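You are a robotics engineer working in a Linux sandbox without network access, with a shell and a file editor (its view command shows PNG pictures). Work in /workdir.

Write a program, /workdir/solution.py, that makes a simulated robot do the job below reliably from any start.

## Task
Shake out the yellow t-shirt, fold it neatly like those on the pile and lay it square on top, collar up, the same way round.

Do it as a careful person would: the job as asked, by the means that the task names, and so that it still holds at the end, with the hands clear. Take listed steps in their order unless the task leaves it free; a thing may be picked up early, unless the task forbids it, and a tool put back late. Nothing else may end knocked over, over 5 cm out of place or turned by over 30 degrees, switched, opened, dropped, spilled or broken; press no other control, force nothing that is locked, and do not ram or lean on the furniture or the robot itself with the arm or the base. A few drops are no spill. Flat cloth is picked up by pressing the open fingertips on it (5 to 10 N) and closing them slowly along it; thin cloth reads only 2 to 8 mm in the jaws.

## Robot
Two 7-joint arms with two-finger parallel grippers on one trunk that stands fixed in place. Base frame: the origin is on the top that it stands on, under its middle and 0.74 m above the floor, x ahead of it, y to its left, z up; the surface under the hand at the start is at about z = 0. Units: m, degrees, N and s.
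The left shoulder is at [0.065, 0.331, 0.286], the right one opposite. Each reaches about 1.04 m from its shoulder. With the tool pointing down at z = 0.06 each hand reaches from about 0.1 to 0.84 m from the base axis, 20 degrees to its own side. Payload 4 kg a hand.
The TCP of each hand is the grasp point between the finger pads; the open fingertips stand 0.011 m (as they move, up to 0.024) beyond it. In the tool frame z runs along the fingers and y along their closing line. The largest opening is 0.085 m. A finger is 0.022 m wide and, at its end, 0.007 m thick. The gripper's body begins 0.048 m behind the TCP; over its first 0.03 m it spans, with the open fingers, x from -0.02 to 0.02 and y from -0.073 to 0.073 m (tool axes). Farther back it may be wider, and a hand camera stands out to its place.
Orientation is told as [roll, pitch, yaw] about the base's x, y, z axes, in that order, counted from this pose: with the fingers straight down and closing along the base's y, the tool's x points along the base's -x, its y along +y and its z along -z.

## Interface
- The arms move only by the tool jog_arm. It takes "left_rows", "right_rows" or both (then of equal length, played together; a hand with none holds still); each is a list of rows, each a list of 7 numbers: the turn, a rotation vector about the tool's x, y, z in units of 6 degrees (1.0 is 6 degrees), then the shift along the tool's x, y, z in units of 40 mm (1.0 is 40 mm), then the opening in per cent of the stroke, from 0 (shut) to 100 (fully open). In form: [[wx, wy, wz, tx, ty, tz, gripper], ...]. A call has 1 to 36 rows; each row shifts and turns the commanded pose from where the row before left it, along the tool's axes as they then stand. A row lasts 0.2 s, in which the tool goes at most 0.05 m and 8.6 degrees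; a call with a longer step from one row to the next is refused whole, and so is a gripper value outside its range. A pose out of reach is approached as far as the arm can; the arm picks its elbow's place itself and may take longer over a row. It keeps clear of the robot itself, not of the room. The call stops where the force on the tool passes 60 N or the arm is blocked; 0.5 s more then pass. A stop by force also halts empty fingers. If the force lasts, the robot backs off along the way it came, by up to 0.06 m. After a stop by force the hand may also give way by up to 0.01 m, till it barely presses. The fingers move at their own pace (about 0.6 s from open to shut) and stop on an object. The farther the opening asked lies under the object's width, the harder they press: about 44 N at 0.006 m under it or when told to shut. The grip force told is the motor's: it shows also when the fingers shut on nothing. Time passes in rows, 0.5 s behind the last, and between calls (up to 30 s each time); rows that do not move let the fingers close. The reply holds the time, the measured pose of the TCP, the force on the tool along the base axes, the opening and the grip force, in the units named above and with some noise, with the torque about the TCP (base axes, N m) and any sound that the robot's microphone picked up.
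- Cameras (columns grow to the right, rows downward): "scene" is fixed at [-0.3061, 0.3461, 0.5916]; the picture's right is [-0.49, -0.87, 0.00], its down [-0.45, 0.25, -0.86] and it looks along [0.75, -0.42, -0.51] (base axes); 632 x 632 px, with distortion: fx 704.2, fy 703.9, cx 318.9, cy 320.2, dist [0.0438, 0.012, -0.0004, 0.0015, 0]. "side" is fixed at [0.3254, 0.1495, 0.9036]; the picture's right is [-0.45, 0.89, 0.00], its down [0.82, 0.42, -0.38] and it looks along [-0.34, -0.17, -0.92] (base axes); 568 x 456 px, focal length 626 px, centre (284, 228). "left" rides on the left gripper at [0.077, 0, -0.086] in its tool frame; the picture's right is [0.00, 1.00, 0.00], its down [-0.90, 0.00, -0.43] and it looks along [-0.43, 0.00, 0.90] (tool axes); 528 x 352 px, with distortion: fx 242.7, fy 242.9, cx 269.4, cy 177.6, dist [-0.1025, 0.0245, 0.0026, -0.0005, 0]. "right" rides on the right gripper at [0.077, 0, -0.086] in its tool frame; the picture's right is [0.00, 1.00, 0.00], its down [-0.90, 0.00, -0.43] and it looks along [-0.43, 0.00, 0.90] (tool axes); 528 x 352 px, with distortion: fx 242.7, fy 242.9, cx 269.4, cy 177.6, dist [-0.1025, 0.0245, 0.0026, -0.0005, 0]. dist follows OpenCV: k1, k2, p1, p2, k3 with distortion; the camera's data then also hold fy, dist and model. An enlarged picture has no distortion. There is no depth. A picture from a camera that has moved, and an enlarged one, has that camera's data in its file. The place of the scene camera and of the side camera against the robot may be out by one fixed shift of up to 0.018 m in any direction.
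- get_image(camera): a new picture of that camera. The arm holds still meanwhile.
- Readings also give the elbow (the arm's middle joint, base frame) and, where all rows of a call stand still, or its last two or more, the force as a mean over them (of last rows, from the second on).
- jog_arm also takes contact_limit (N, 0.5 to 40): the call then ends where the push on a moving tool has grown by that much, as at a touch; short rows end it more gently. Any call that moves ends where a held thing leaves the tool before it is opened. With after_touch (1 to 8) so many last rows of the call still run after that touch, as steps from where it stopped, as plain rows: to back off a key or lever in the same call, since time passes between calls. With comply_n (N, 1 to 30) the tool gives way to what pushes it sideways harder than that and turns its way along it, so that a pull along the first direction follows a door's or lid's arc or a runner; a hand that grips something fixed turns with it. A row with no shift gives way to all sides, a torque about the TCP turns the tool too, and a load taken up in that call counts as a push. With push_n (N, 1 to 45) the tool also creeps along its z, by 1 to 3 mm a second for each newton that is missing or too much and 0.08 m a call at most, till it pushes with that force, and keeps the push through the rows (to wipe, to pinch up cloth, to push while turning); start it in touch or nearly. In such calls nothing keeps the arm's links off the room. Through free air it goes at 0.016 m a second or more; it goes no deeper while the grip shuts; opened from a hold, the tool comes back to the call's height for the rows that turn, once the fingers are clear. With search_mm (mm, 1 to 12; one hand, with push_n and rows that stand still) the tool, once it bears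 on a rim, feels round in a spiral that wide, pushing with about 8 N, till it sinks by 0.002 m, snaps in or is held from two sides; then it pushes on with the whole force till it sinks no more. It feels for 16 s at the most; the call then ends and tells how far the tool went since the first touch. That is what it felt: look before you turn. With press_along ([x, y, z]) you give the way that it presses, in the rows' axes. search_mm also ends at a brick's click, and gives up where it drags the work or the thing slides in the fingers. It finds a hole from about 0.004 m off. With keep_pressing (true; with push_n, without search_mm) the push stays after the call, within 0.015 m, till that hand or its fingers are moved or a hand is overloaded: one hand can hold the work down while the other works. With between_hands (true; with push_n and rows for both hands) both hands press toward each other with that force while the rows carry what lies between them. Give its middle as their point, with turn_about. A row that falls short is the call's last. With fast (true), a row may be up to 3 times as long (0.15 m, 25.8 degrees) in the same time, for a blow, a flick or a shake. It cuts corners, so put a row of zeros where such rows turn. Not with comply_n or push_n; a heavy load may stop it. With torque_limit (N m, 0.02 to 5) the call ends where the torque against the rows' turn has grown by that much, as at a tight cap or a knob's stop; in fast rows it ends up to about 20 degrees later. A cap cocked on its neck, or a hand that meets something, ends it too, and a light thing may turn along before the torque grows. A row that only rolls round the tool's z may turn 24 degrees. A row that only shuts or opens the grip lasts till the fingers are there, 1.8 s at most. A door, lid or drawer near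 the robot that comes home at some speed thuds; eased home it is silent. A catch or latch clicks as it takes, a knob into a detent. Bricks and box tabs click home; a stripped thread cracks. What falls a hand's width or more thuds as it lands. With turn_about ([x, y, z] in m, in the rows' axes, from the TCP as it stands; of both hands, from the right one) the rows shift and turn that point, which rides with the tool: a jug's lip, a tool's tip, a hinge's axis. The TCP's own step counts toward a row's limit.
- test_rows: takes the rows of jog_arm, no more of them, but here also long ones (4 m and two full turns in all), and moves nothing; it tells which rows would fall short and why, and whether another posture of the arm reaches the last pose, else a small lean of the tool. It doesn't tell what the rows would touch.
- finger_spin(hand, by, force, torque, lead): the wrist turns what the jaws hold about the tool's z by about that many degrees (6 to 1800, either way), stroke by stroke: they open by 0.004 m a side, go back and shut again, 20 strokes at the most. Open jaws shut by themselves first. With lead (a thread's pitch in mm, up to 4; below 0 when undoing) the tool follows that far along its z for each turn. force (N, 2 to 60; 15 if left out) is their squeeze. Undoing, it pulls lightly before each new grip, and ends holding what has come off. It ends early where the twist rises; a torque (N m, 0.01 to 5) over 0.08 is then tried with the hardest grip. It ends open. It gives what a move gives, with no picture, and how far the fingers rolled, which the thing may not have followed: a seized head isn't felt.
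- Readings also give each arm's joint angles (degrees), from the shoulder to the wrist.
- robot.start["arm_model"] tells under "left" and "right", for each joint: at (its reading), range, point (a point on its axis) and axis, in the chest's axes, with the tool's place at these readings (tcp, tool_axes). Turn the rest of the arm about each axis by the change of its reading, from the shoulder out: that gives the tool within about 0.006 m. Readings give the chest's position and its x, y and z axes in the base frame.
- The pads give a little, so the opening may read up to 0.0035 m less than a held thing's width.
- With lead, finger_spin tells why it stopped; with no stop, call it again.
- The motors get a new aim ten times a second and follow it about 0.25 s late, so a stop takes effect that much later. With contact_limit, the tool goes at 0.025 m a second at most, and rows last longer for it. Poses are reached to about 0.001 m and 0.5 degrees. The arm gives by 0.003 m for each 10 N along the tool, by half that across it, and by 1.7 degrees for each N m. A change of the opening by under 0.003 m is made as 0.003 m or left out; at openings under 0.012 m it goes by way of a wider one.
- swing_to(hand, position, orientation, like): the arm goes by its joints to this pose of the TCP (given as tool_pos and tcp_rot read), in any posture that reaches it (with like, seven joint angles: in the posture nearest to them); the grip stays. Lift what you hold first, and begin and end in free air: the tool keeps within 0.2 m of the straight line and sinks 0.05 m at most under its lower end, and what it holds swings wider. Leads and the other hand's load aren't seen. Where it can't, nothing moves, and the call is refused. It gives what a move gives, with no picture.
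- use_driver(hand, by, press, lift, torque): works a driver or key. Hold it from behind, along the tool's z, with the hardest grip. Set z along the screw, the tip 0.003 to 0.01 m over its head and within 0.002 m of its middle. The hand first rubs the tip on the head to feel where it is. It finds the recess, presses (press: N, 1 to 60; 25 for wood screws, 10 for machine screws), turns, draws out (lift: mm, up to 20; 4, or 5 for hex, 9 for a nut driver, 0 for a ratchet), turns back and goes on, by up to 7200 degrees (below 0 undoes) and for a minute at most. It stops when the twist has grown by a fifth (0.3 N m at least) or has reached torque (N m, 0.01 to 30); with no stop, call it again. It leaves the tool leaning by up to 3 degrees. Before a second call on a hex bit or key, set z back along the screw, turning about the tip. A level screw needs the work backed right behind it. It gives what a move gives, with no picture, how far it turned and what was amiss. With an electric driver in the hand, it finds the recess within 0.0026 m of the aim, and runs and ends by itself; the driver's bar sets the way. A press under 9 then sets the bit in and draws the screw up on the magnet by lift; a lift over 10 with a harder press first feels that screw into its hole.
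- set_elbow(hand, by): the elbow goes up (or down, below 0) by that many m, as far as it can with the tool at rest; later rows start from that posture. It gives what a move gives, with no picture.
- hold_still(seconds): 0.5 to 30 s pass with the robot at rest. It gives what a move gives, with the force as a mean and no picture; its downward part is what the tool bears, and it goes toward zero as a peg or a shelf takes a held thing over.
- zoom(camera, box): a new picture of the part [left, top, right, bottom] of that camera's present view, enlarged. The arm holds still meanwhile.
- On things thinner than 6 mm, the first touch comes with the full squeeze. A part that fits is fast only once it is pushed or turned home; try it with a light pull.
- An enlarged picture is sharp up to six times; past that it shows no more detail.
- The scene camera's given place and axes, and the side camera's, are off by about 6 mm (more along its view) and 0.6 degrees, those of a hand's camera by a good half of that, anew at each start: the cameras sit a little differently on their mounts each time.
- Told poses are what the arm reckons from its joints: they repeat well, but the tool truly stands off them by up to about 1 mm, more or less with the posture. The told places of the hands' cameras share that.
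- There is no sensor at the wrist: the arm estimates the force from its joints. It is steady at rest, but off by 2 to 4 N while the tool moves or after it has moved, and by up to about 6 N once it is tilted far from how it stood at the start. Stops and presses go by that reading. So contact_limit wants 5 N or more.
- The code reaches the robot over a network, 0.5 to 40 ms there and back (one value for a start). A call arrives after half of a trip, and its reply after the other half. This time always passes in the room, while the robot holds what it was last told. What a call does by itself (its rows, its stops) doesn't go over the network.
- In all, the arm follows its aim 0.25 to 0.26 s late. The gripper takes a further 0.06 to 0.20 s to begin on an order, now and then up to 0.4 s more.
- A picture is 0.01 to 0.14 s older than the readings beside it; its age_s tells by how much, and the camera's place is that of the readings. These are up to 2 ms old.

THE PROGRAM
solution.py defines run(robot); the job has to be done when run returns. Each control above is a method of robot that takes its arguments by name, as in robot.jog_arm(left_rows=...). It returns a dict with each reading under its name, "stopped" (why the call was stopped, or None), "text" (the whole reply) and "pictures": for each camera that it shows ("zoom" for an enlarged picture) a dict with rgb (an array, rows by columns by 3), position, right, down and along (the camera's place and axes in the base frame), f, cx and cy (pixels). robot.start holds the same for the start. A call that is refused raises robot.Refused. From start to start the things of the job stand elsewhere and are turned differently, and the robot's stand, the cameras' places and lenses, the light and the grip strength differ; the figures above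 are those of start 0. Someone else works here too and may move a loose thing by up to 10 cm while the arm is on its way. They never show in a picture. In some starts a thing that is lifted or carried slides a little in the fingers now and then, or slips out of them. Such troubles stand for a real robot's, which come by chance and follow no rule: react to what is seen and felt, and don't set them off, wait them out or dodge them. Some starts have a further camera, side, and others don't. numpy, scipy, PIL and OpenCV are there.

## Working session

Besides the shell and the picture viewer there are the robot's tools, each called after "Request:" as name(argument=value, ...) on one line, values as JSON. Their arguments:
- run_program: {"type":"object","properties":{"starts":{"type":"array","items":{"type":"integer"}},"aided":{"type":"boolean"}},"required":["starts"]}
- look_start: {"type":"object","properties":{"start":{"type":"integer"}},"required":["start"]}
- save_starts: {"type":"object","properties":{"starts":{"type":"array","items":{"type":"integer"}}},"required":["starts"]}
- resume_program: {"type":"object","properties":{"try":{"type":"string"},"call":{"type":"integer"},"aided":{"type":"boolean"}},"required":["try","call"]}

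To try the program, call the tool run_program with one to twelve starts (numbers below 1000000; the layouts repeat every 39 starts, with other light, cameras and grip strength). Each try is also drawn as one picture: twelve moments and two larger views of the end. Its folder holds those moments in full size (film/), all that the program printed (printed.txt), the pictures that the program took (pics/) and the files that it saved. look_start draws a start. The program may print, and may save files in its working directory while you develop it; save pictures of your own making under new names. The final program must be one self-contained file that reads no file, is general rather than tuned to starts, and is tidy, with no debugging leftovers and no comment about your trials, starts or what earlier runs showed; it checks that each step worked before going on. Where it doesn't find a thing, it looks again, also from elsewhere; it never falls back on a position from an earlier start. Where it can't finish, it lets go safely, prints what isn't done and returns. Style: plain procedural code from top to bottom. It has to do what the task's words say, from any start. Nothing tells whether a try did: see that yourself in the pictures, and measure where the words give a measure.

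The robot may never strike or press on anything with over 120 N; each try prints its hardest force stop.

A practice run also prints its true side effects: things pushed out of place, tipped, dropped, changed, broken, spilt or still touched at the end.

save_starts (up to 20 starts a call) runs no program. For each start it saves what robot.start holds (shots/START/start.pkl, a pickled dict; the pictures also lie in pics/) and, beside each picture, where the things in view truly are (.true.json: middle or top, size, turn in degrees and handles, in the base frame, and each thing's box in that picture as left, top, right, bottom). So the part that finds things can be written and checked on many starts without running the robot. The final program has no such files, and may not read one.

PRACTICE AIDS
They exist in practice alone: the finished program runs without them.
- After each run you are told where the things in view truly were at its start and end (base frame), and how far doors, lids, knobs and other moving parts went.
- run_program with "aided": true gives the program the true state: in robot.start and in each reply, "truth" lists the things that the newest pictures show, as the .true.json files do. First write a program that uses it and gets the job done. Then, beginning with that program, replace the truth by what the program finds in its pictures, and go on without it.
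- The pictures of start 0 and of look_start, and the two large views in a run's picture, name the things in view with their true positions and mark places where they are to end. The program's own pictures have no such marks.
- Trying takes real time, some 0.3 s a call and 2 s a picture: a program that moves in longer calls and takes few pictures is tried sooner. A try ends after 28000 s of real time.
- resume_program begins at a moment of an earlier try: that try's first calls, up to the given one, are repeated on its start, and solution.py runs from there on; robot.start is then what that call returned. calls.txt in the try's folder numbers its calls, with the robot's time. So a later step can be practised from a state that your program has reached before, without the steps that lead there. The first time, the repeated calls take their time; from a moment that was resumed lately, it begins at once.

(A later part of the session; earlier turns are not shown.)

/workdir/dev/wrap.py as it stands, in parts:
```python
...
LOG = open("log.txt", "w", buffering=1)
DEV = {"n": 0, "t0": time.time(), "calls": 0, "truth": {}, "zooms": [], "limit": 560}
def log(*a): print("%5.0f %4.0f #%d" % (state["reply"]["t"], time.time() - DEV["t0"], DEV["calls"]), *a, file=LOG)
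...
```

```bash
cd /workdir; cat src/50_shirt.py src/60_handle.py
```

```text
# ---------------------------------------------------------------- seeing the shirt

LENGTH, HALF_WIDTH, ARMPIT, SLEEVE_END = 0.475, 0.17, 0.27, np.array([0.365, 0.265])  # a flat shirt, from its hem's middle
HALF_BODY = np.vstack([np.linspace([0, 0.02], [0, 0.14], 5), np.linspace([0.03, HALF_WIDTH], [0.39, HALF_WIDTH], 13),
                       np.linspace([0.43, 0.15], [0.466, 0.07], 5), [[0.465, 0.015]]])
BODY = np.vstack([HALF_BODY, HALF_BODY * [1, -1]])  # points round it, without the sleeves
FLAT = [[0, -1], [1, 1]]  # the least and the most that it may reach ahead and to the left
FRINGE = 0.004  # an outline runs this far outside the cloth


def shirt_patch(pictures, places, height, gaps):
    colours, worth = top_view(pictures, places, height)
    mask = morph(is_yellow(colours), cv2.MORPH_DILATE, 5) & is_yellow(colours, 0.225) & (read_map("edge", places) > -0.01)
    mask = morph(mask, cv2.MORPH_CLOSE, gaps)
    outline = outline_of(morph(mask, cv2.MORPH_OPEN, 3))
    return colours, worth, outline, filled(outline, mask.shape)


def look_at_shirt(expected, height=0.004):
    """A top view of the whole shirt; it is looked for at the expected places first."""
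    pictures = []
    for _ in range(5):
        pictures = cover(expected, pictures)
        _, worth, _, patch = shirt_patch(pictures, ROOM, height, 3)
        if patch.sum() * ROOM_CELL ** 2 < 0.004:
            expected = ROOM[(state["free"] > 0.03) & (worth < 0.6)]
        elif np.mean(worth[morph(patch, cv2.MORPH_DILATE, 5) & (state["free"] > 0.04)] < 0.3) > 0.003:
            expected = ROOM[morph(patch, cv2.MORPH_DILATE, 11) & (state["free"] > 0.03)]
        else:
            break
    if patch.sum() * ROOM_CELL ** 2 < 0.004:
        raise Trouble("the yellow shirt was not found")
    places = grid([*ROOM[patch].mean(0), 0], 0.45, CELL)
    colours, _, outline, mask = shirt_patch(pictures, places, height, 7)
    state["expected"] = ROOM[morph(patch, cv2.MORPH_DILATE, 7)]
    return {"pictures": pictures, "places": places, "colours": colours, "mask": mask, "height": height,
            "outline": places[outline[:, 1], outline[:, 0]], "depth": depth_inside(mask, CELL), "area": mask.sum() * CELL ** 2}


def depth_at(view, places):
    """How far inside the shirt's outline these places lie."""
    cells = (places - view["places"][0, 0]) / CELL
    return map_coordinates(view["depth"], [cells[..., 1], cells[..., 0]], order=1, mode="nearest")


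def has_moved(view, hand):
    """Whether a new picture from this hand disagrees with the top view."""
    places = view["places"][::2, ::2]
    colours, worth = top_view([snap(hand)], places, view["height"])
    depth, yellow = depth_at(view, places), is_yellow(colours)
    red, _, blue = tints(colours)
    wrong = (worth > 0.5) & (yellow & (depth < -0.035) | (blue > red) & (depth > 0.02)) & (read_map("edge", places) > 0)
    return morph(wrong, cv2.MORPH_OPEN, 3).sum() * (2 * CELL) ** 2 > 0.0015


def cloth_share(view, place):
    """How much of the table round a place the shirt covers: a quarter at a square corner, a half at an edge."""
    return view["mask"][length(view["places"] - place) < 0.05].mean()


def chest_print(view):
    """The middle of the print on the chest, or None if it is not in sight."""
    red, green, blue = tints(view["colours"])
    printed = (view["depth"] > 0.008) & (green > red) & (green > blue + 0.08)
    return view["places"][printed].mean(0) if printed.sum() * CELL ** 2 > 0.00015 else None


def far_ends(view):
    """The two points of the outline that lie farthest apart."""
    points = view["outline"][::2]
    return points[list(np.unravel_index(length(points[:, None] - points).argmax(), (len(points),) * 2))]


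def tip_grip(view, tip):
    """Where to pinch a tip of the shirt, deeper after each miss, and the bearing of the jaws across it."""
    near = view["places"][view["mask"] & (length(view["places"] - tip) < 0.045)]
    inward = direction(near.mean(0) - tip)
    return tip + (0.022 + 0.012 * (state["misses"] % 4)) * inward, bearing(inward) + 90


def corners_of(view, sharpness):
    """The points at which the hull of the outline turns by at least this many degrees."""
    outline, ways = view["outline"], unit(np.arange(0, 360, 5))
    hull, corners = outline[(outline @ ways.T).argmax(0)], []
    near = length(hull[:, None] - hull) < 0.03
    while 5 * near.sum(1).max() >= sharpness:
        group = near[near.sum(1).argmax()]
        corners.append(outline[(outline @ ways[group].sum(0)).argmax()])
        near = near & ~group & ~group[:, None]
    return corners


def edges(view, corners):
    """Each two of the corners, the left one first, with the frame between them that looks into the shirt."""
    for ends in map(np.array, permutations(corners, 2)):
        frame = np.r_[ends.mean(0), bearing(ends[1] - ends[0]) + 90]
        if local(frame, view["outline"])[:, 0].mean() > 0:
            yield ends, frame


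def stitch_mark(view, frame, width):
    """How clearly a line of stitches runs just inside an edge."""
    places = placed(frame, lattice(np.arange(-20, 60) / 1000, np.linspace(-0.42, 0.42, 160) * width)).reshape(80, 160, 2)
    light = np.log(top_view(view["pictures"], places, view["height"])[0].sum(-1) + 9.0)
    light = cv2.GaussianBlur(light, (0, 0), sigmaX=6, sigmaY=1.2)
    ridge = np.minimum(light[:-12], light[12:]) - light[6:-6]
    return np.median((ridge * (np.abs(depth_at(view, places[6:-6]) - 0.019) < 0.009)).max(0))


def find_hem(view):
    """Corners and frame of the straight, stitched edge that is as long as a hem, or None."""
    best, hem = 0.0, None
    for corners, frame in edges(view, corners_of(view, 30)):
        width, bow = length(corners[1] - corners[0]), np.abs(depth_at(view, np.linspace(*corners, 20))).max()
        mark = 0.3 * (view["area"] - 0.09) + np.clip(stitch_mark(view, frame, width), 0, 0.06) / 2
        mark -= abs(width - 2 * HALF_WIDTH + 0.005) + over(bow - 0.01)
        mark -= 0.4 * over(max(cloth_share(view, corner) for corner in corners) - 0.33)
        if mark > best:
            best, hem = mark, (corners, frame)
    return hem


def fresh_holds(view):
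    """Pairs of sharp corners, far apart and with little cloth beyond them, other than those last held; the best first."""
    def worth(edge):
        corners, frame = edge
        return length(corners[1] - corners[0]) - 2 * over(-local(frame, view["outline"])[:, 0].min() - 0.125)

    fresh = [edge for edge in edges(view, corners_of(view, 55)) if local(state["laid"], edge[0])[:, 0].max() > 0.08]
    return [edge[0] for edge in sorted(fresh, key=worth, reverse=True) if worth(edge) > 0.3]


def sleeve_ends(view, hem):
    """The points of the outline that lie farthest out to the right and to the left, away from the hem."""
    return view["outline"][(view["outline"] @ unit(hem[2] + np.array([-60, 60])).T).argmax(0)]


def sleeve_reach(view, frame):
    """How far the left and the right sleeve reach out from the shirt's middle."""
    outline = local(frame, view["outline"])
    return (outline[outline[:, 0] > ARMPIT - 0.05, 1:] * [1, -1]).max(0) - FRINGE


def sides_of(view, frame):
    """Where the near and right, and the far and left side of a folded shirt run in a frame."""
    outline = local(frame, view["outline"])
    share = (outline - (outline.min(0) + outline.max(0)) / 2) / np.ptp(outline, axis=0)
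    facing = np.c_[-share, share].argmax(1)
    return np.reshape([np.median(outline[facing == side, side % 2]) for side in range(4)], (2, 2))


def fit_shape(view, frame, limits):
    """The frame near this one in which the body, folded back to the limits, best fits the outline; and the worst misfit."""
    shape = np.clip(BODY, *limits)
    sleeve = (shape[:, 0] > ARMPIT) & (np.abs(shape[:, 1]) == HALF_WIDTH)
    for step in (0.02, 0.006, 0.002, 0.0007):
        frames = frame + lattice(*[np.arange(-5, 6)] * 3) * [step, step, 200 * step]
        depth = depth_at(view, placed(frames, shape)) - FRINGE
        misfit = np.where(sleeve, over(-depth), np.abs(depth))
        best = np.sum(misfit ** 2, -1).argmin()
        frame = frames[best]
    return frame, misfit[best].max()


# ---------------------------------------------------------------- taking and leaving cloth

BITE, SWEEP, DRAG = 0.03, 0.035, 0.08  # grip inside an edge; stroke on letting go; how far laid cloth is drawn taut
EDGE_SLOPE = 4.0  # at an edge the fingers point into the cloth, so that the outer one scrapes along the table
ONE_LAYER, TWO_LAYERS = 0.0008, 0.0019  # the least that the jaws read on them


def holds(hand, least=ONE_LAYER):
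    return state["opening"][hand] == 0 and state["reply"][hand + "_grip_width"] > least


def check_hold(hands):
    if not all(holds(hand) for hand in hands):
        raise Trouble("the cloth is not in the fingers")


def pinch(paths, opening, least=ONE_LAYER, outward=(0.0, 0.0), view=None):
    """Pinch the cloth where the paths begin. With outward, the inner finger stays and the outer one sweeps in."""
    def stage(above, gap):
        half, stages = gap / 200 * STROKE, {}
        for hand, path in paths.items():
            jaws = unit(path[0, 5] + 90)
            pose = changed(path[0], half * (jaws @ outward) * jaws, opening=gap)
            dip = np.abs(unit(pose[5] + np.array([90, 0])) @ np.radians(lean_of(hand, pose))) @ [0.7 * half, 0.008]
            stages[hand] = changed(pose, height=pose[2] + above + dip)
        return stages

    go_to({hand: np.vstack([stage(0.12, opening)[hand], path]) for hand, path in paths.items()})
    if view is not None and has_moved(view, next(iter(paths))):
        raise Trouble("the shirt has been moved")
    closing = [stage(-0.001 + 0.0002 * (n % 2), gap) for n, gap in enumerate(np.linspace(opening, 0, 6)[1:])]
    move(stage(0.008, opening), stage(-0.001, opening), stage(-0.0012, opening), *closing, stage(-0.0005, 0))
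    if not all(holds(hand, least) for hand in paths):
        state["misses"] += 1
        move(*[stage(0.002, gap) for gap in np.linspace(0, opening, 4)[1:]], stage(0.003, opening), stage(0.12, opening))
        raise Trouble("the fingers did not get hold of the cloth")
    state["misses"] = 0


def release(hands, onward):
    """Open while going on a little, so that the inner finger strokes the held edge flat, and rise."""
    stages = np.c_[np.outer([0.05, 0.25, 0.5, 0.75, 1, 1], onward), [0, 0, 0, 0, 0, 0.1], np.zeros((6, 3)), [25, 50, 50, 50, 50, 50]]
    paths = eased({hand: where(hand) + stages for hand in hands})
    move(*[{hand: path[n] for hand, path in paths.items()} for n in range(6)])


def shake(hands, stroke):
    now = {hand: where(hand) for hand in hands}
    move(*[{hand: now[hand] + np.r_[np.multiply(stroke, way), 0, 0, 0, 0] for hand in hands} for way in (1, -1, 1, -1, 0, 0, 0)],
         pace=0.14, fast=True)
    check_hold(hands)


def open_up(hand):
    now = where(hand)
    move(*[{hand: changed(now, height=now[2] + 0.002 * n, opening=60)} for n in range(1, 5)],
         {hand: changed(now, height=max(now[2] + 0.01, 0.18), opening=60)})


def let_go():
    """Put down whatever is still held, in a line or else where it hangs, and take the hands up."""
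    for attempt in range(4):
        aloft = [hand for hand in HANDS if holds(hand) and where(hand)[2] > 0.16][:1]
        try:
            for hand in HANDS:
                if hand not in aloft or attempt == 3:
                    open_up(hand)
            if aloft and attempt < 2:
                lay_in_line(aloft[0])
            elif aloft and attempt == 2:
                move({aloft[0]: changed(where(aloft[0]), height=0.15)})
                open_up(aloft[0])
            return
        except Trouble as trouble:
            print("while letting go:", trouble)


# ---------------------------------------------------------------- spreading the shirt out

TIP_TURNS = np.array([0, -30, 30, -60, 60, 90])  # how the jaws may stand off square to a tip


def free_frames(footprint, most, least=200):
    """Frames in which a footprint has the most room on the table, and what each costs."""
    spots = ROOM[::2, ::2].reshape(-1, 2)
    spots = spots[(clutter(spots[:, None]) == 0) & (length(spots - [0.2, 0]) < 0.6)]
    frames = joined(spots[:, None].repeat(36, 1), np.arange(-180.0, 180.0, 10.0)).reshape(-1, 3)
    cost = clutter(placed(frames, footprint))
    for frame in state["dead ends"]:
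        cost += 0.1 * (length((frames - frame)[:, :2]) < 0.12) * (np.abs(wrapped(frames[:, 2] - frame[2])) < 35)
    good = np.flatnonzero(cost <= np.sort(cost)[:least][-1] + 0.02)
    good = state["dice"].permutation(good)[:most]
    return frames[good], cost[good]


def grip_cost(frames, points, turn=0.0):
    """Cost of pinching the cloth at one or two points of each frame, with the jaws turned this far from its bearing."""
    return job_cost([poses(placed(frames, [point]), 0.0, frames[:, 2:] + turn) for point in points])


def lay_in_line(hand):
    """Hang the shirt from one hand, shake it and lay it down in a line, so that its lowest tip lies clear."""
    frames, cost = free_frames(lattice(np.arange(-0.04, 0.56, 0.07), [-0.08, 0, 0.08]), 900)
    ahead, heights = np.array([[0.55, 0.62], [0.64, 0.6], [0.58, 0.5], [0.45, 0.375], [0.32, 0.25], [0.16, 0.135], [0, 0.025], [-SWEEP, 0.025]]).T
    paths = poses(placed(frames, np.c_[ahead, 0 * ahead]), heights, frames[:, 2:])
    number, paths = easiest([{hand: paths}], 2 * cost + 5 * grip_cost(frames, [[0, 0], [0.55, 0]], 90))
    frame, path = frames[number], paths[hand]
    move({hand: changed(where(hand), height=max(where(hand)[2], 0.25))})
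    go_to({hand: path}, 0.35)
    shake([hand], (0, 0, 0.05))
    state["holds"].append("tip")
    state["laid"], state["expected"] = frame, placed(frame, lattice(np.arange(-0.05, 0.56, 0.04), np.linspace(-0.1, 0.1, 5)))
    move({hand: path[1:-1]})
    release([hand], -SWEEP * unit(frame[2]))


def take_tip(view):
    """Pinch the end of the shirt that hung lowest when it was last held; tell with which hand."""
    outline = view["outline"]
    away = local(state["laid"], outline)[:, 0] if state["holds"] else length(outline - outline.mean(0))
    numbers = np.arange(away.argmax() % 12, len(away), 12)
    grips = [tip_grip(view, tip) for tip in outline[numbers]]
    paths = np.array([poses(place, ground(place) + np.array([0, 0.15]), jaws + TIP_TURNS[:, None]) for place, jaws in grips])
    paths = easiest(share_out([paths.reshape(-1, 2, 7)]), (0.001 * np.abs(TIP_TURNS) - 8 * away[numbers, None]).ravel())[1]
    pinch(paths, 50)
    return next(iter(paths))


def across_of(vector):
    """Bearing from the right hand to the left one, counted so that the arms don't cross between two of them."""
    return (bearing(vector) + 90) % 360 - 90


def lay_line(hang):
    """How far ahead in a frame and how high the hands are as they lay down a shirt that hangs this far."""
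    ahead = BITE + np.array([hang / 2, hang + DRAG, hang + DRAG - 0.04, hang - 0.08, hang / 2, hang / 4, 0, -SWEEP])
    return ahead, np.array([hang + 0.1, hang + 0.04, hang - 0.04, hang - 0.08, hang / 2, hang / 4, 0.012, 0.012])


def lay_cost(frames, gap, hang):
    ahead, heights = np.array(lay_line(hang))[:, [0, 1, 4, 5, 7]]
    return job_cost([poses(placed(frames, lattice(ahead, [side * gap / 2])), heights, frames[:, 2:]) for side in (1, -1)])


def laying(frames, left, right, side, gap, hang, slope=0.0):
    """Paths that lift two grips, pass the place for shaking and lay the shirt down in each of the frames.

    The left hand ends on this side of the frames, the hands this far apart; the shirt hangs down this far.
    """
    middle, before, apart = (left[0] + right[0]) / 2, across_of(left[0] - right[0]), length(left[0] - right[0])
    ahead, heights = lay_line(hang)
    lay, share = placed(frames, lattice(ahead, [0])), np.r_[0, 0, 0.5, np.ones(8)]
    middles = np.concatenate([middle + share[:3, None] * (lay[:, :1] - middle), lay], 1)
    turn = share * (across_of(unit(frames[:, 2:] + 90 * side)) - before)
    halves = unit(before + turn) * np.r_[apart, [min(apart, gap) - 0.025] * 2, [gap] * 8][:, None] / 2
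    return {hand: poses(middles + SIDE[hand] * halves, np.r_[ground(place) + np.array([0, 0.14]), 0.34, heights], jaws + turn, 0.0, slope * (1 - share))
            for hand, (place, jaws) in zip(HANDS, (left, right))}


def spaced(paths, gap):
    """The paths of both hands, this far apart."""
    across = (paths["left"] - paths["right"])[:, :2]
    return {hand: changed(path, SIDE[hand] * (gap * direction(across) - across) / 2) for hand, path in paths.items()}


def stretch(most):
    """Draw the hands apart until the cloth is taut, or this far at most; tell how far apart they may then be."""
    across = (where("left") - where("right"))[:2]
    move({hand: changed(where(hand), SIDE[hand] * (most * direction(across) - across) / 2) for hand in HANDS}, contact_limit=5)
    check_hold(HANDS)
    return length((where("left") - where("right"))[:2]) - 0.012


def shake_and_lay(paths, frame, hang):
    """Lift what the hands hold, stretch it, shake it out and lay it down in the frame."""
    slack, planned = length(paths["left"][2:4, :2] - paths["right"][2:4, :2])
    state["laid"], state["expected"] = frame, placed(frame, lattice(np.arange(-0.02, hang + 0.07, 0.04), np.linspace(-0.27, 0.27, 13)))
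    move({hand: path[1:4] for hand, path in spaced(paths, slack).items()})
    paths = eased(spaced({hand: path[3:] for hand, path in paths.items()}, stretch(planned + 0.03)))
    move({hand: path[0] for hand, path in paths.items()})
    shake(HANDS, np.r_[0.04 * unit(frame[2]), 0.02])
    move({hand: path[1:-1] for hand, path in paths.items()})
    check_hold(HANDS)
    release(HANDS, -SWEEP * unit(frame[2]))


def turned_grips(grips):
    """The left and the right hand's grips on two tips, with the jaws turned as far as it takes to reach both."""
    turns = lattice(TIP_TURNS, TIP_TURNS)
    paths = {hand: poses(place, ground(place), jaws + turns[:, [n]]) for n, (hand, (place, jaws)) in enumerate(zip(HANDS, grips))}
    cost = np.min([cost[:, 0] for _, cost in turnings(paths)], 0) + 0.0002 * np.abs(turns).sum(-1)
    return [(place, jaws + turn) for (place, jaws), turn in zip(grips, turns[cost.argmin()])]


def lay_by_tips(view, tips, faces=(1, -1), hang=0.38):
    """Shake the shirt out by two points of its outline, the left one first, and lay it where it can be taken again.

    Of the faces allowed, 1 keeps the same side up and -1 turns the shirt over.
    """
    grips = [tip_grip(view, tip) for tip in tips]
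    gap = min(length(grips[0][0] - grips[1][0]) + 0.06, 0.55 if state["holds"][-1] == "tip" else 0.49)
    footprint = np.vstack([lattice([0, 0.1], np.linspace(-gap / 2, gap / 2, 7)), lattice([0.2, 0.3, hang], [-0.15, 0, 0.15])])
    frames, cost = free_frames(footprint, 1000, 1000)
    cost += burden(lay_cost(frames, gap, hang)[:, None])
    if state["holds"][-1] == "tip":
        cost += sum(5 * grip_cost(frames, [[0, side * gap / 2], [0.3, -side * 0.1]], 90) for side in (1, -1))
    else:
        cost += 10 * grip_cost(frames, [[0.36, 0.16], [0.36, -0.16]])
    frames, cost = frames[np.argsort(cost)[:250]], np.sort(cost)[:250]
    holds = {order: turned_grips(grips[::order]) for order in (1, -1)}
    number, paths = easiest([laying(frames, *holds[order], order * face, gap, hang) for order in holds for face in faces], cost)
    pinch(paths, 50)
    state["holds"].append("tips")
    shake_and_lay(paths, frames[number], hang)


def lay_by_hem(view, corners, hem):
    """Shake the shirt out by the corners of its hem and lay it, the same side up, where it can be folded."""
    deeper = 0.006 * (state["misses"] % 3)
    grips = [(placed(np.r_[corner, hem[2]], [[BITE + deeper, -side * (0.02 + deeper)]])[0], hem[2])
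             for corner, side in zip(corners, (1, -1))]
    frames, cost = state["flat places"]
    number, paths = easiest([laying(frames, *grips[::order], order, 0.3, LENGTH - BITE, EDGE_SLOPE) for order in (1, -1)], cost)
    pinch(paths, 50, TWO_LAYERS, -unit(hem[2]), view)
    state["holds"].append("hem")
    shake_and_lay(paths, frames[number], LENGTH - BITE)


def ready_to_fold(view):
    """The shirt's frame if it was laid by its hem and lies flat on its front, else None."""
    if state["holds"][-1:] != ["hem"] or chest_print(view) is not None:
        return None
    frame, misfit = fit_shape(view, state["laid"], FLAT)
    flat = misfit < min(0.01 + 0.002 * state["holds"].count("hem"), 0.02)
    sleeves_out = sleeve_reach(view, frame).min() > HALF_WIDTH + 0.012
    return frame if flat and (sleeves_out or state["holds"].count("hem") > 2) else None


def choices(view):
    """The ways to take the shirt and lay it anew, each a function with its arguments, the most promising first."""
    done, faces = state["holds"], (1,) if chest_print(view) is None else (-1,)
    if len(done) < 2 or "tip" not in done[-9:]:
        return
    if done[-1] == "tip":
        if length(np.subtract(*far_ends(view))) > 0.46 or done[-3:] == ["tip"] * 3:
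            yield lay_by_tips, (far_ends(view),)
        return
    hem = find_hem(view) if view["area"] > 0.115 else None
    if hem is None:
        for tips in fresh_holds(view)[:2] if done[-4:] != ["tips"] * 4 else ():
            yield from ((lay_by_tips, (tips, faces)), (lay_by_tips, (tips,)))
        return
    if done[-1] != "hem" and faces == (1,):
        yield lay_by_hem, hem
    yield lay_by_tips, (sleeve_ends(view, hem[1]), faces)
    yield lay_by_tips, (hem[0], faces, LENGTH - BITE)
    yield lay_by_tips, (hem[0], (1, -1), LENGTH - BITE)


def lay_anew(view, skip):
    """Take the shirt by the best hold, but for the first few, that the arms have room for; shake it and lay it down."""
    for lay, arguments in list(choices(view))[skip:]:
        try:
            return lay(view, *arguments)
        except NoRoom:
            state["dead ends"].append(state["laid"])
    lay_in_line(take_tip(view))


def spread_out():
    """Hang and lay the shirt until it has been shaken and lies flat on its front; give its view and frame."""
    failures = 0
    while state["reply"]["t"] < TIME_LIMIT and failures < 10:
        try:
            view = look_at_shirt(state["expected"])
            frame = ready_to_fold(view)
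            if frame is not None:
                return view, frame
            lay_anew(view, failures // 2)
            failures = 0
        except Trouble as trouble:
            print("trying again:", trouble)
            failures += 1
            let_go()
    raise Trouble("the shirt could not be spread out")
```

```bash
cd /workdir; cat src/70_fold.py
```

```text
# ---------------------------------------------------------------- folding

SHOULDERS, HEM_GOAL, TAKE_UP = 0.459, 0.43, 0.006  # from the hem: the shoulders, and where it comes to lie; cloth lost in a fold
TAPER = 0.008  # the lower half is folded this much narrower at each side, so that it hides under the chest
PARCEL_SLOPE, ALL_LAYERS = 10.0, 0.005

# Ways to carry the folded shirt: the turn that makes its held end the near one, the grips across that end,
# and how far inside it the fingers are when they take it and when they leave it.
BY_CLOSED_END = {"turn": 0, "grips": (0.08, -0.08), "bite": 0.05, "inset": 0.035}
BY_COLLAR = {"turn": 180, "grips": (0.0,), "bite": 0.062, "inset": 0.063}


def leaning_apart(paths):
    """Tilt two hands that work close together so that their wrists stand farther apart than their fingers."""
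    apart = paths[0][..., :2] - paths[-1][..., :2]
    for path, sign in zip(paths, (-1, 1)):
        path[..., 3:5] += sign * 7 * direction(apart) * (length(apart) < 0.22)[..., None]
    return paths


def folding(frames, starts, ends, turns, layers, shares=np.linspace(0, 1, 9)):
    """For each grip a path over an arc from its start to its end, both given in the frames, with its jaws turned so far."""
    paths = []
    for start, end, turn in zip(starts, ends, turns):
        places = placed(frames, start + (1 - np.cos(np.pi * shares))[:, None] / 2 * (end - start))
        heights = 0.4 * length(end - start) * np.sin(np.pi * shares) + layers * shares
        paths.append(poses(places, heights, frames[:, 2:] + bearing(end - start) + turn, 0.0, EDGE_SLOPE * (1 - shares)))
    return leaning_apart(paths)


def side_fold(points, side, bite=BITE, turn=0):
    """Starts, ends and turns of the grips that fold one side in, inside the hem's corner and the sleeve's end."""
    starts = np.array(points) - [0, side * bite]
    hinges = state["pile"]["size"][1] / 2 + TAKE_UP - np.array([TAPER, 0])
    return starts, np.c_[starts[:, 0], 2 * side * hinges - starts[:, 1]], (0, turn)


def hem_fold(hem, right, left, bite=BITE, inset=0.025):
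    """Starts, ends and turns of the grips that bring the hem up to the shoulders."""
    starts = np.array([[hem + bite, left - inset], [hem + bite, right + inset]])
    return starts, starts * [-1, 1] + [hem + HEM_GOAL, 0], (0, 0)


def carrying(frames, parcel, hold):
    """Ways to lift a parcel of this length, whose near end lies at the frames, and to lay it on the pile the other way up.

    It hangs beyond the pile and is drawn back over the edge, which keeps its free end stretched out.
    """
    pile, arc, hang = state["pile"], np.radians([70, 50, 30, 0]), parcel - hold["bite"]
    top, edge, radius, goal = pile["height"] + RIM, pile["size"][0] / 2 + RIM, hang - 0.015, pile["frame"] + [0, 0, hold["turn"]]
    ahead = np.r_[edge + 0.05, edge + 0.04, edge - radius * np.cos(arc), hold["inset"] - parcel / 2]
    heights = np.r_[0, 0.08, hang, top + np.r_[[hang + 0.06] * 4, radius, np.maximum(radius * np.sin(arc), 0.03), 0.02]]
    lift, lay = placed(frames, np.add([[0, 0], [0.02, 0], [0.7 * hang, 0]], [hold["bite"], 0])), placed(goal, np.c_[ahead, 0 * ahead])
    share, aloft = np.r_[0, 0, 0, 0.25, 0.5, 0.75, np.ones(7)], np.r_[0, 0.5, np.ones(11)]
    between = lift[:, -1:] + share[3:6, None] * (lay[0] - lift[:, -1:])
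    middles, ways = np.concatenate([lift, between, np.broadcast_to(lay, (len(frames), 7, 2))], 1), []
    for more in (0, 360, -360):
        jaws = frames[:, 2:] + share * (wrapped(goal[2] - frames[:, 2:] - 180) + more)
        across = (1 + 0.04 * aloft[:, None]) * unit(jaws + 90)
        ways.append(leaning_apart([poses(middles + grip * across, heights, jaws, 0.0, PARCEL_SLOPE * (1 - aloft)) for grip in hold["grips"]]))
    return ways


def flat_cost(frames, footprint, carried):
    """Cost of laying the shirt down by its hem in each of the frames, of folding it there and of taking it off."""
    half = state["pile"]["size"][1] / 2
    folds = [side_fold([[0.022, side * HALF_WIDTH], [SLEEVE_END[0], side * 0.22]], side, 0.015) for side in (1, -1)]
    jobs = [folding(frames, *fold, 0.014, np.array([0.0, 1.0])) for fold in folds + [hem_fold(0.0, -half, half, 0.015)]]
    carries = carrying(joined(placed(frames, [[HEM_GOAL / 2, 0]])[:, 0], frames[:, 2]), SHOULDERS / 2, BY_CLOSED_END)
    carry = np.min([job_cost(paths) for paths in carries], 0) if carried else job_cost([path[:, :1] for path in carries[0]])
    carry = np.minimum(carry, ROOM_LIMIT + grip_cost(frames, [[SHOULDERS - BY_COLLAR["bite"], 0]]))
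    sleeves = cramped(placed(frames, lattice(SLEEVE_END[:1], [-0.32, -0.27, 0.27, 0.32]))).sum(-1)
    short = cramped(placed(frames, footprint)).max(-1)
    costs = [3 * short + 12 * over(short - 0.022), lay_cost(frames, 0.3, LENGTH - BITE), *map(job_cost, jobs)]
    return burden(np.transpose(costs)) + burden(carry[:, None]) + 3 * sleeves


def best_each_way(frames, cost, count):
    """For each twelfth of a turn, so many of the cheapest frames that look that way."""
    frames = frames[np.argsort(cost)]
    return np.vstack([frames[frames[:, 2] % 360 // 30 == way][:count] for way in range(12)])


def flat_places():
    """Frames in which the flat shirt has room and both hands can fold it and carry it off, and what each costs."""
    footprint = np.vstack([lattice(np.linspace(-0.01, LENGTH - 0.03, 10), np.linspace(-HALF_WIDTH, HALF_WIDTH, 12)),
                           lattice([0.28], [-0.2, 0.2]), lattice(SLEEVE_END[:1], [-0.22, 0.22]), lattice([LENGTH - 0.01], [-0.05, 0.05])])
    frames = free_frames(footprint, 2000, 2500)[0]
    for nudge in (0.02, 0.012, 0.007, 0.004):
        frames = best_each_way(frames, flat_cost(frames, footprint, False), 5)
        frames = np.vstack([frames] + [frames + state["dice"].normal(0, nudge, frames.shape) * [1, 1, 300] for _ in range(8)])
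    frames = best_each_way(frames, flat_cost(frames, footprint, False), 8)
    return frames, 2 * flat_cost(frames, footprint, True)


def fold_over(view, frame, folds, layers):
    """Make the best of some folds; the later ones are the worse."""
    paths = np.concatenate([folding(frame[None], *fold, layers) for fold in folds], 1)
    number, paths = easiest(share_out(list(paths)), 0.3 * np.arange(len(folds)), any_tilt=True)
    onward = direction(np.subtract(*placed(frame, [folds[number][1][0], folds[number][0][0]])))
    pinch(paths, 52, TWO_LAYERS, -onward, view)
    move({hand: path[1:] for hand, path in paths.items()}, pace=0.035)
    check_hold(HANDS)
    release(HANDS, SWEEP * onward)


def fold_side(view, frame, side):
    """Turn one side in; a sleeve whose end is hard to get at is taken farther in."""
    outline, bite = local(frame, view["outline"]), BITE + 0.006 * (state["misses"] % 3)
    hem, sleeve = (max(outline[np.abs(outline[:, 0] - at) < within], key=lambda point: side * point[1])
                   for at, within in ((0.03, 0.015), (SLEEVE_END[0], 0.08)))
    sleeves = [sleeve] + [[0.35, side * min(side * sleeve[1], reach)] for reach in (0.23, 0.2)]
    fold_over(view, frame, [side_fold([[0.022, hem[1]], sleeve], side, bite, turn) for turn in (0, 90) for sleeve in sleeves], 0.014)


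def fold_hem(view, frame):
    outline, bite = local(frame, view["outline"]), BITE + 0.006 * (state["misses"] % 3)
    lower = outline[outline[:, 0] < 0.06]
    hem = np.median(lower[np.abs(lower[:, 1]) < 0.09, 0])
    fold_over(view, frame, [hem_fold(hem, lower[:, 1].min(), lower[:, 1].max(), bite, inset) for inset in (0.025, 0.014)], 0.022)


def carry_plan(view, frame, hold):
    """The paths that take the parcel onto the pile; a single hand goes round its own foot."""
    frame = frame + [0, 0, hold["turn"]]
    (near, right), (far, left) = sides_of(view, frame)
    ways = carrying(np.r_[placed(frame, [[near, (left + right) / 2]])[0], frame[2]][None], far - near, hold)
    if len(hold["grips"]) == 2:
        paths = easiest(sum(map(share_out, ways), []))[1]
    else:
        paths = easiest([{hand: np.array([np.vstack([path[:3], arc[1:], path[7:]]) for arc in arcs(hand, path[2], path[6], path[3, 2])])}
                         for ((path,),) in ways for hand in HANDS], 0.3 * PULLS)[1]
    try:
        return easiest([{hand: evenly_rolled(hand, path)[None] for hand, path in paths.items()}])[1]
    except NoRoom:
        return paths


def evenly_rolled(hand, path):
    """The path with the sideways lean of its end all along, so that the fingers don't twist the cloth that they hold."""
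    path, across = np.array(path), unit(path[:, 5])
    roll = np.sum(lean_of(hand, path) * across, -1)
    path[:, 3:5] = lean_of(hand, path) + (roll[-3:].mean() - roll)[:, None] * across
    return path


def stroke(lines, above, openings, jaws):
    """Draw the fingertips along the best of some lines in the pile's frame, this far above its top; the later are the worse."""
    pile = state["pile"]
    shares, heights = np.r_[0, np.linspace(0, 1, 5), 1], pile["height"] + RIM + above + np.r_[0.1, np.zeros(5), 0.08]
    paths = np.array([poses(placed(pile["frame"], start + shares[:, None] * np.subtract(end, start)), heights, pile["frame"][2] + turn,
                            np.interp(shares, [0, 1], openings)) for start, end in lines for turn in jaws])
    (hand, path), = easiest(share_out([paths]), 0.3 * np.repeat(np.arange(len(lines)), len(jaws)))[1].items()
    path[:, 2] += 0.00015 * length(lean_of(hand, path))
    go_to({hand: path}, 0.2)
    move(*[{hand: pose} for pose in path], pace=0.025)


def smooth_out():
    """Brush back the corners that fell onto the chest while the parcel hung from one hand, and spread its closed end."""
    brushes = [([([-0.04, -0.02 * side], [reach, 0.9 * reach * side]) for reach in (0.11, 0.09, 0.07)], 0.035, (0, 0), (0, 45, 90, 135))
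               for side in (1, -1)]
    for job in brushes + [([([at, 0], [at, 0]) for at in (-0.075, -0.055)], 0.012, (0, 80), (90,))]:
        try:
            stroke(*job)
        except NoRoom as trouble:
            print("a stroke is left out:", trouble)


def stack(view, frame):
    """Carry the parcel onto the pile: by its closed end, or by its collar where only one hand gets there."""
    find_pile([])
    try:
        hold, paths = BY_CLOSED_END, carry_plan(view, frame, BY_CLOSED_END)
    except NoRoom:
        hold, paths = BY_COLLAR, carry_plan(view, frame, BY_COLLAR)
    pinch(paths, 85, ALL_LAYERS, -unit(frame[2] + hold["turn"]), view)
    move({hand: path[1:3] for hand, path in paths.items()}, {hand: path[3:-6] for hand, path in paths.items()}, pace=0.035)
    check_hold(paths)
    state["expected"] = ROOM[length(ROOM - state["pile"]["frame"][:2]) < 0.17]
    move({hand: path[-6:] for hand, path in paths.items()}, pace=0.025)
    release(paths, -0.002 * unit(state["pile"]["frame"][2] + hold["turn"]))
    if hold is BY_COLLAR:
        smooth_out()


def fold_and_stack(view, frame):
    """Fold both sides and then the lower half onto the shirt's back, checking each fold, and stack the parcel."""
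    half = (state["pile"]["size"][1] - TAPER) / 2
    shapes = [FLAT, [[0, -1], [1, half]], [[0, -half], [1, half]], [[HEM_GOAL / 2, -half], [1, half]]]
    made = 0
    for _ in range(10):
        try:
            if made == 3:
                return stack(view, frame)
            if made == 2:
                fold_hem(view, frame)
            else:
                fold_side(view, frame, 1 - 2 * made)
        except Trouble as trouble:
            print("trying again:", trouble)
            let_go()
        view = look_at_shirt(state["expected"], 0.008 + 0.002 * made)
        fits = [fit_shape(view, frame, shape) for shape in shapes[made:made + 2]]
        best = np.argmin([misfit for _, misfit in fits])
        (frame, misfit), made = fits[best], made + best
        if misfit > (0.032 if made == 3 else 0.025):
            break
    raise Trouble("the shirt could not be folded and stacked")


def check_stack():
    """Make sure that the shirt lies square on the pile, with its chest up and its collar at the right end."""
    pile = state["pile"]
    for brush in (True, False):
        view = look_at_shirt(state["expected"], pile["height"] + 0.015)
        sides, outline, mark = sides_of(view, pile["frame"]), local(pile["frame"], view["outline"]), chest_print(view)
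        if mark is None or length(local(pile["frame"], mark) - [-0.04, 0]) > 0.04:
            raise Trouble("the collar does not show in the middle on top")
        if length(lattice(*sides.T)[:, None] - outline).min(1).max() < 0.04:
            break
        if not brush:
            raise Trouble("a corner of the shirt is turned over")
        smooth_out()
    if np.abs(sides - [[-0.5], [0.5]] * pile["size"]).max() > 0.022 or np.abs(sides[1] - sides[0] - pile["size"]).max() > 0.026:
        raise Trouble("the shirt does not lie square on the pile")
    if np.max([sides[0] - outline.min(0), outline.max(0) - sides[1]]) > 0.018:
        raise Trouble("a part of the shirt sticks out")


# ---------------------------------------------------------------- the job

def get_bearings():
    """Learn where the table, the pile and the shirt are, and where there is room for folding."""
    pictures = survey()
    map_table(pictures)
    find_pile(pictures)
    feel_pile()
    find_pile([])
    state["expected"] = ROOM[morph(shirt_patch(pictures, ROOM, 0.03, 3)[3], cv2.MORPH_DILATE, 7)]
    state["flat places"] = flat_places()


def run(robot):
    state.update(robot=robot, reply=robot.start, model=robot.start["arm_model"], opening=dict.fromkeys(HANDS, 100.0),
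                 dice=np.random.default_rng(0), misses=0)
    state["dead ends"] = []
    for _ in range(6):
        state["holds"] = []
        try:
            if "flat places" not in state:
                get_bearings()
            fold_and_stack(*spread_out())
            check_stack()
            print("The yellow shirt lies folded on the pile.")
            return
        except Trouble as trouble:
            print("not done:", trouble)
            let_go()
        if state["reply"]["t"] > TIME_LIMIT:
            break
    print("The job is not done: the yellow shirt does not lie neatly folded on the pile.")
```

```bash
sleep 200; cat /tmp/mocks_out.txt
```

```text
(no output)
```

```bash
sleep 120; cat /tmp/mocks_out.txt; tail -3 /tmp/mock_start27/log.txt | cut -c1-200
```

```text
27 LLTTHssh(c)K. 4 sim time 493 holding 149 real 82
3 LLTTHssh(c)K. 11 sim time 449 holding 148 real 78
9 LLTTHssh(c)K. 4 sim time 415 holding 138 real 77
23 LLTTHssh(c)K. 0 sim time 356 holding 142 real 82
0 LL(t)LT(t)(t)THsshK. 4 sim time 405 holding 130 real 110
17 LLTTHsshK. 0 sim time 307 holding 115 real 69

real	4m26.050s
user	8m6.675s
sys	0m10.368s
  493   82 #188 PRINT The yellow shirt lies folded on the pile.
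  493   82 #188 TRUTH {'name': 'yellow t-shirt', 'own_corners': [[0.263, -0.068, 0.0], [0.263, -0.068, 0.0], [0.263, -0.068, 0.0], [0.263, -0.068, 0.0]], 'neck': [np.float64(0.263), np.float64(-0.068)
  493   82 #188 END
```

```bash
cd /workdir; grep MOCK /tmp/mock_27.txt /tmp/mock_3.txt /tmp/mock_0.txt | cut -c1-220 | head -20; cp -r src old/src_031; cat src/*.py dev/wrap.py | sed 's/"limit": 560/"limit": 700/' > solution.py; python3 -m py_compile solution.py && echo ok; ls STOP 2>/dev/null
```

```text
/tmp/mock_27.txt:MOCK wall/post 70.9 right 0.066 0.014 [-0.04 -0.12  0.21]
/tmp/mock_27.txt:MOCK wall/post 91.70000000000002 right 0.141 0.014 [-0.2   0.03  0.41]
/tmp/mock_27.txt:MOCK wall/post 95.40000000000002 right 0.117 0.01 [-0.03  0.05  0.38]
/tmp/mock_27.txt:MOCK wall/post 453.2999999999999 right 0.14 0.002 [-0.02  0.05  0.28]
/tmp/mock_3.txt:MOCK wall/post 49.5 right 0.144 0.014 [-0.02 -0.17  0.22]
/tmp/mock_3.txt:MOCK wall/post 64.9 right -0.003 0.266 [ 0.21 -0.2   0.29]
/tmp/mock_3.txt:MOCK arms 271.79999999999984 -0.028 [0.14 0.19 0.47] [0.13 0.02 0.47] (np.int64(13), np.int64(13)) [ 50. -20.  -5.  91.  -2. 108.  60.] [77.  4. -2. 72.  0. 99. 52.]
/tmp/mock_3.txt:MOCK wall/post 388.7999999999999 left 0.444 -0.001 [-0.22 -0.18  0.23]
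/tmp/mock_3.txt:MOCK wall/post 392.2999999999999 left 0.263 -0.006 [-0.12 -0.28  0.1 ]
/tmp/mock_3.txt:MOCK wall/post 394.3999999999999 left 0.272 -0.004 [-0.12 -0.28  0.22]
/tmp/mock_3.txt:MOCK arms 397.49999999999994 -0.027 [0.14 0.04 0.44] [ 0.06 -0.15  0.35] (np.int64(13), np.int64(14)) [79. -2.  4. 83.  0. 98. 29.] [ 72.  -9. -14. 108.  -1.  94. -63.]
/tmp/mock_3.txt:MOCK wall/post 425.2999999999999 left 0.267 0.009 [-0.17 -0.2   0.21]
/tmp/mock_3.txt:MOCK wall/post 428.1999999999999 left 0.276 0.004 [-0.17 -0.2   0.21]
/tmp/mock_3.txt:MOCK wall/post 432.09999999999985 left 0.206 -0.008 [-0.15 -0.37  0.22]
/tmp/mock_3.txt:MOCK wall/post 435.59999999999985 right 0.129 0.014 [ 0.01 -0.16  0.22]
/tmp/mock_0.txt:MOCK wall/post 165.09999999999997 right 0.522 0.008 [ 0.02 -0.13  0.06]
/tmp/mock_0.txt:MOCK wall/post 167.99999999999997 right 0.571 0.002 [-0.01 -0.11  0.03]
/tmp/mock_0.txt:MOCK wall/post 175.29999999999998 right 0.585 0.009 [-0.03 -0.1   0.15]
/tmp/mock_0.txt:MOCK wall/post 305.0999999999998 left 0.011 0.192 [0.16 0.21 0.47]
ok
```

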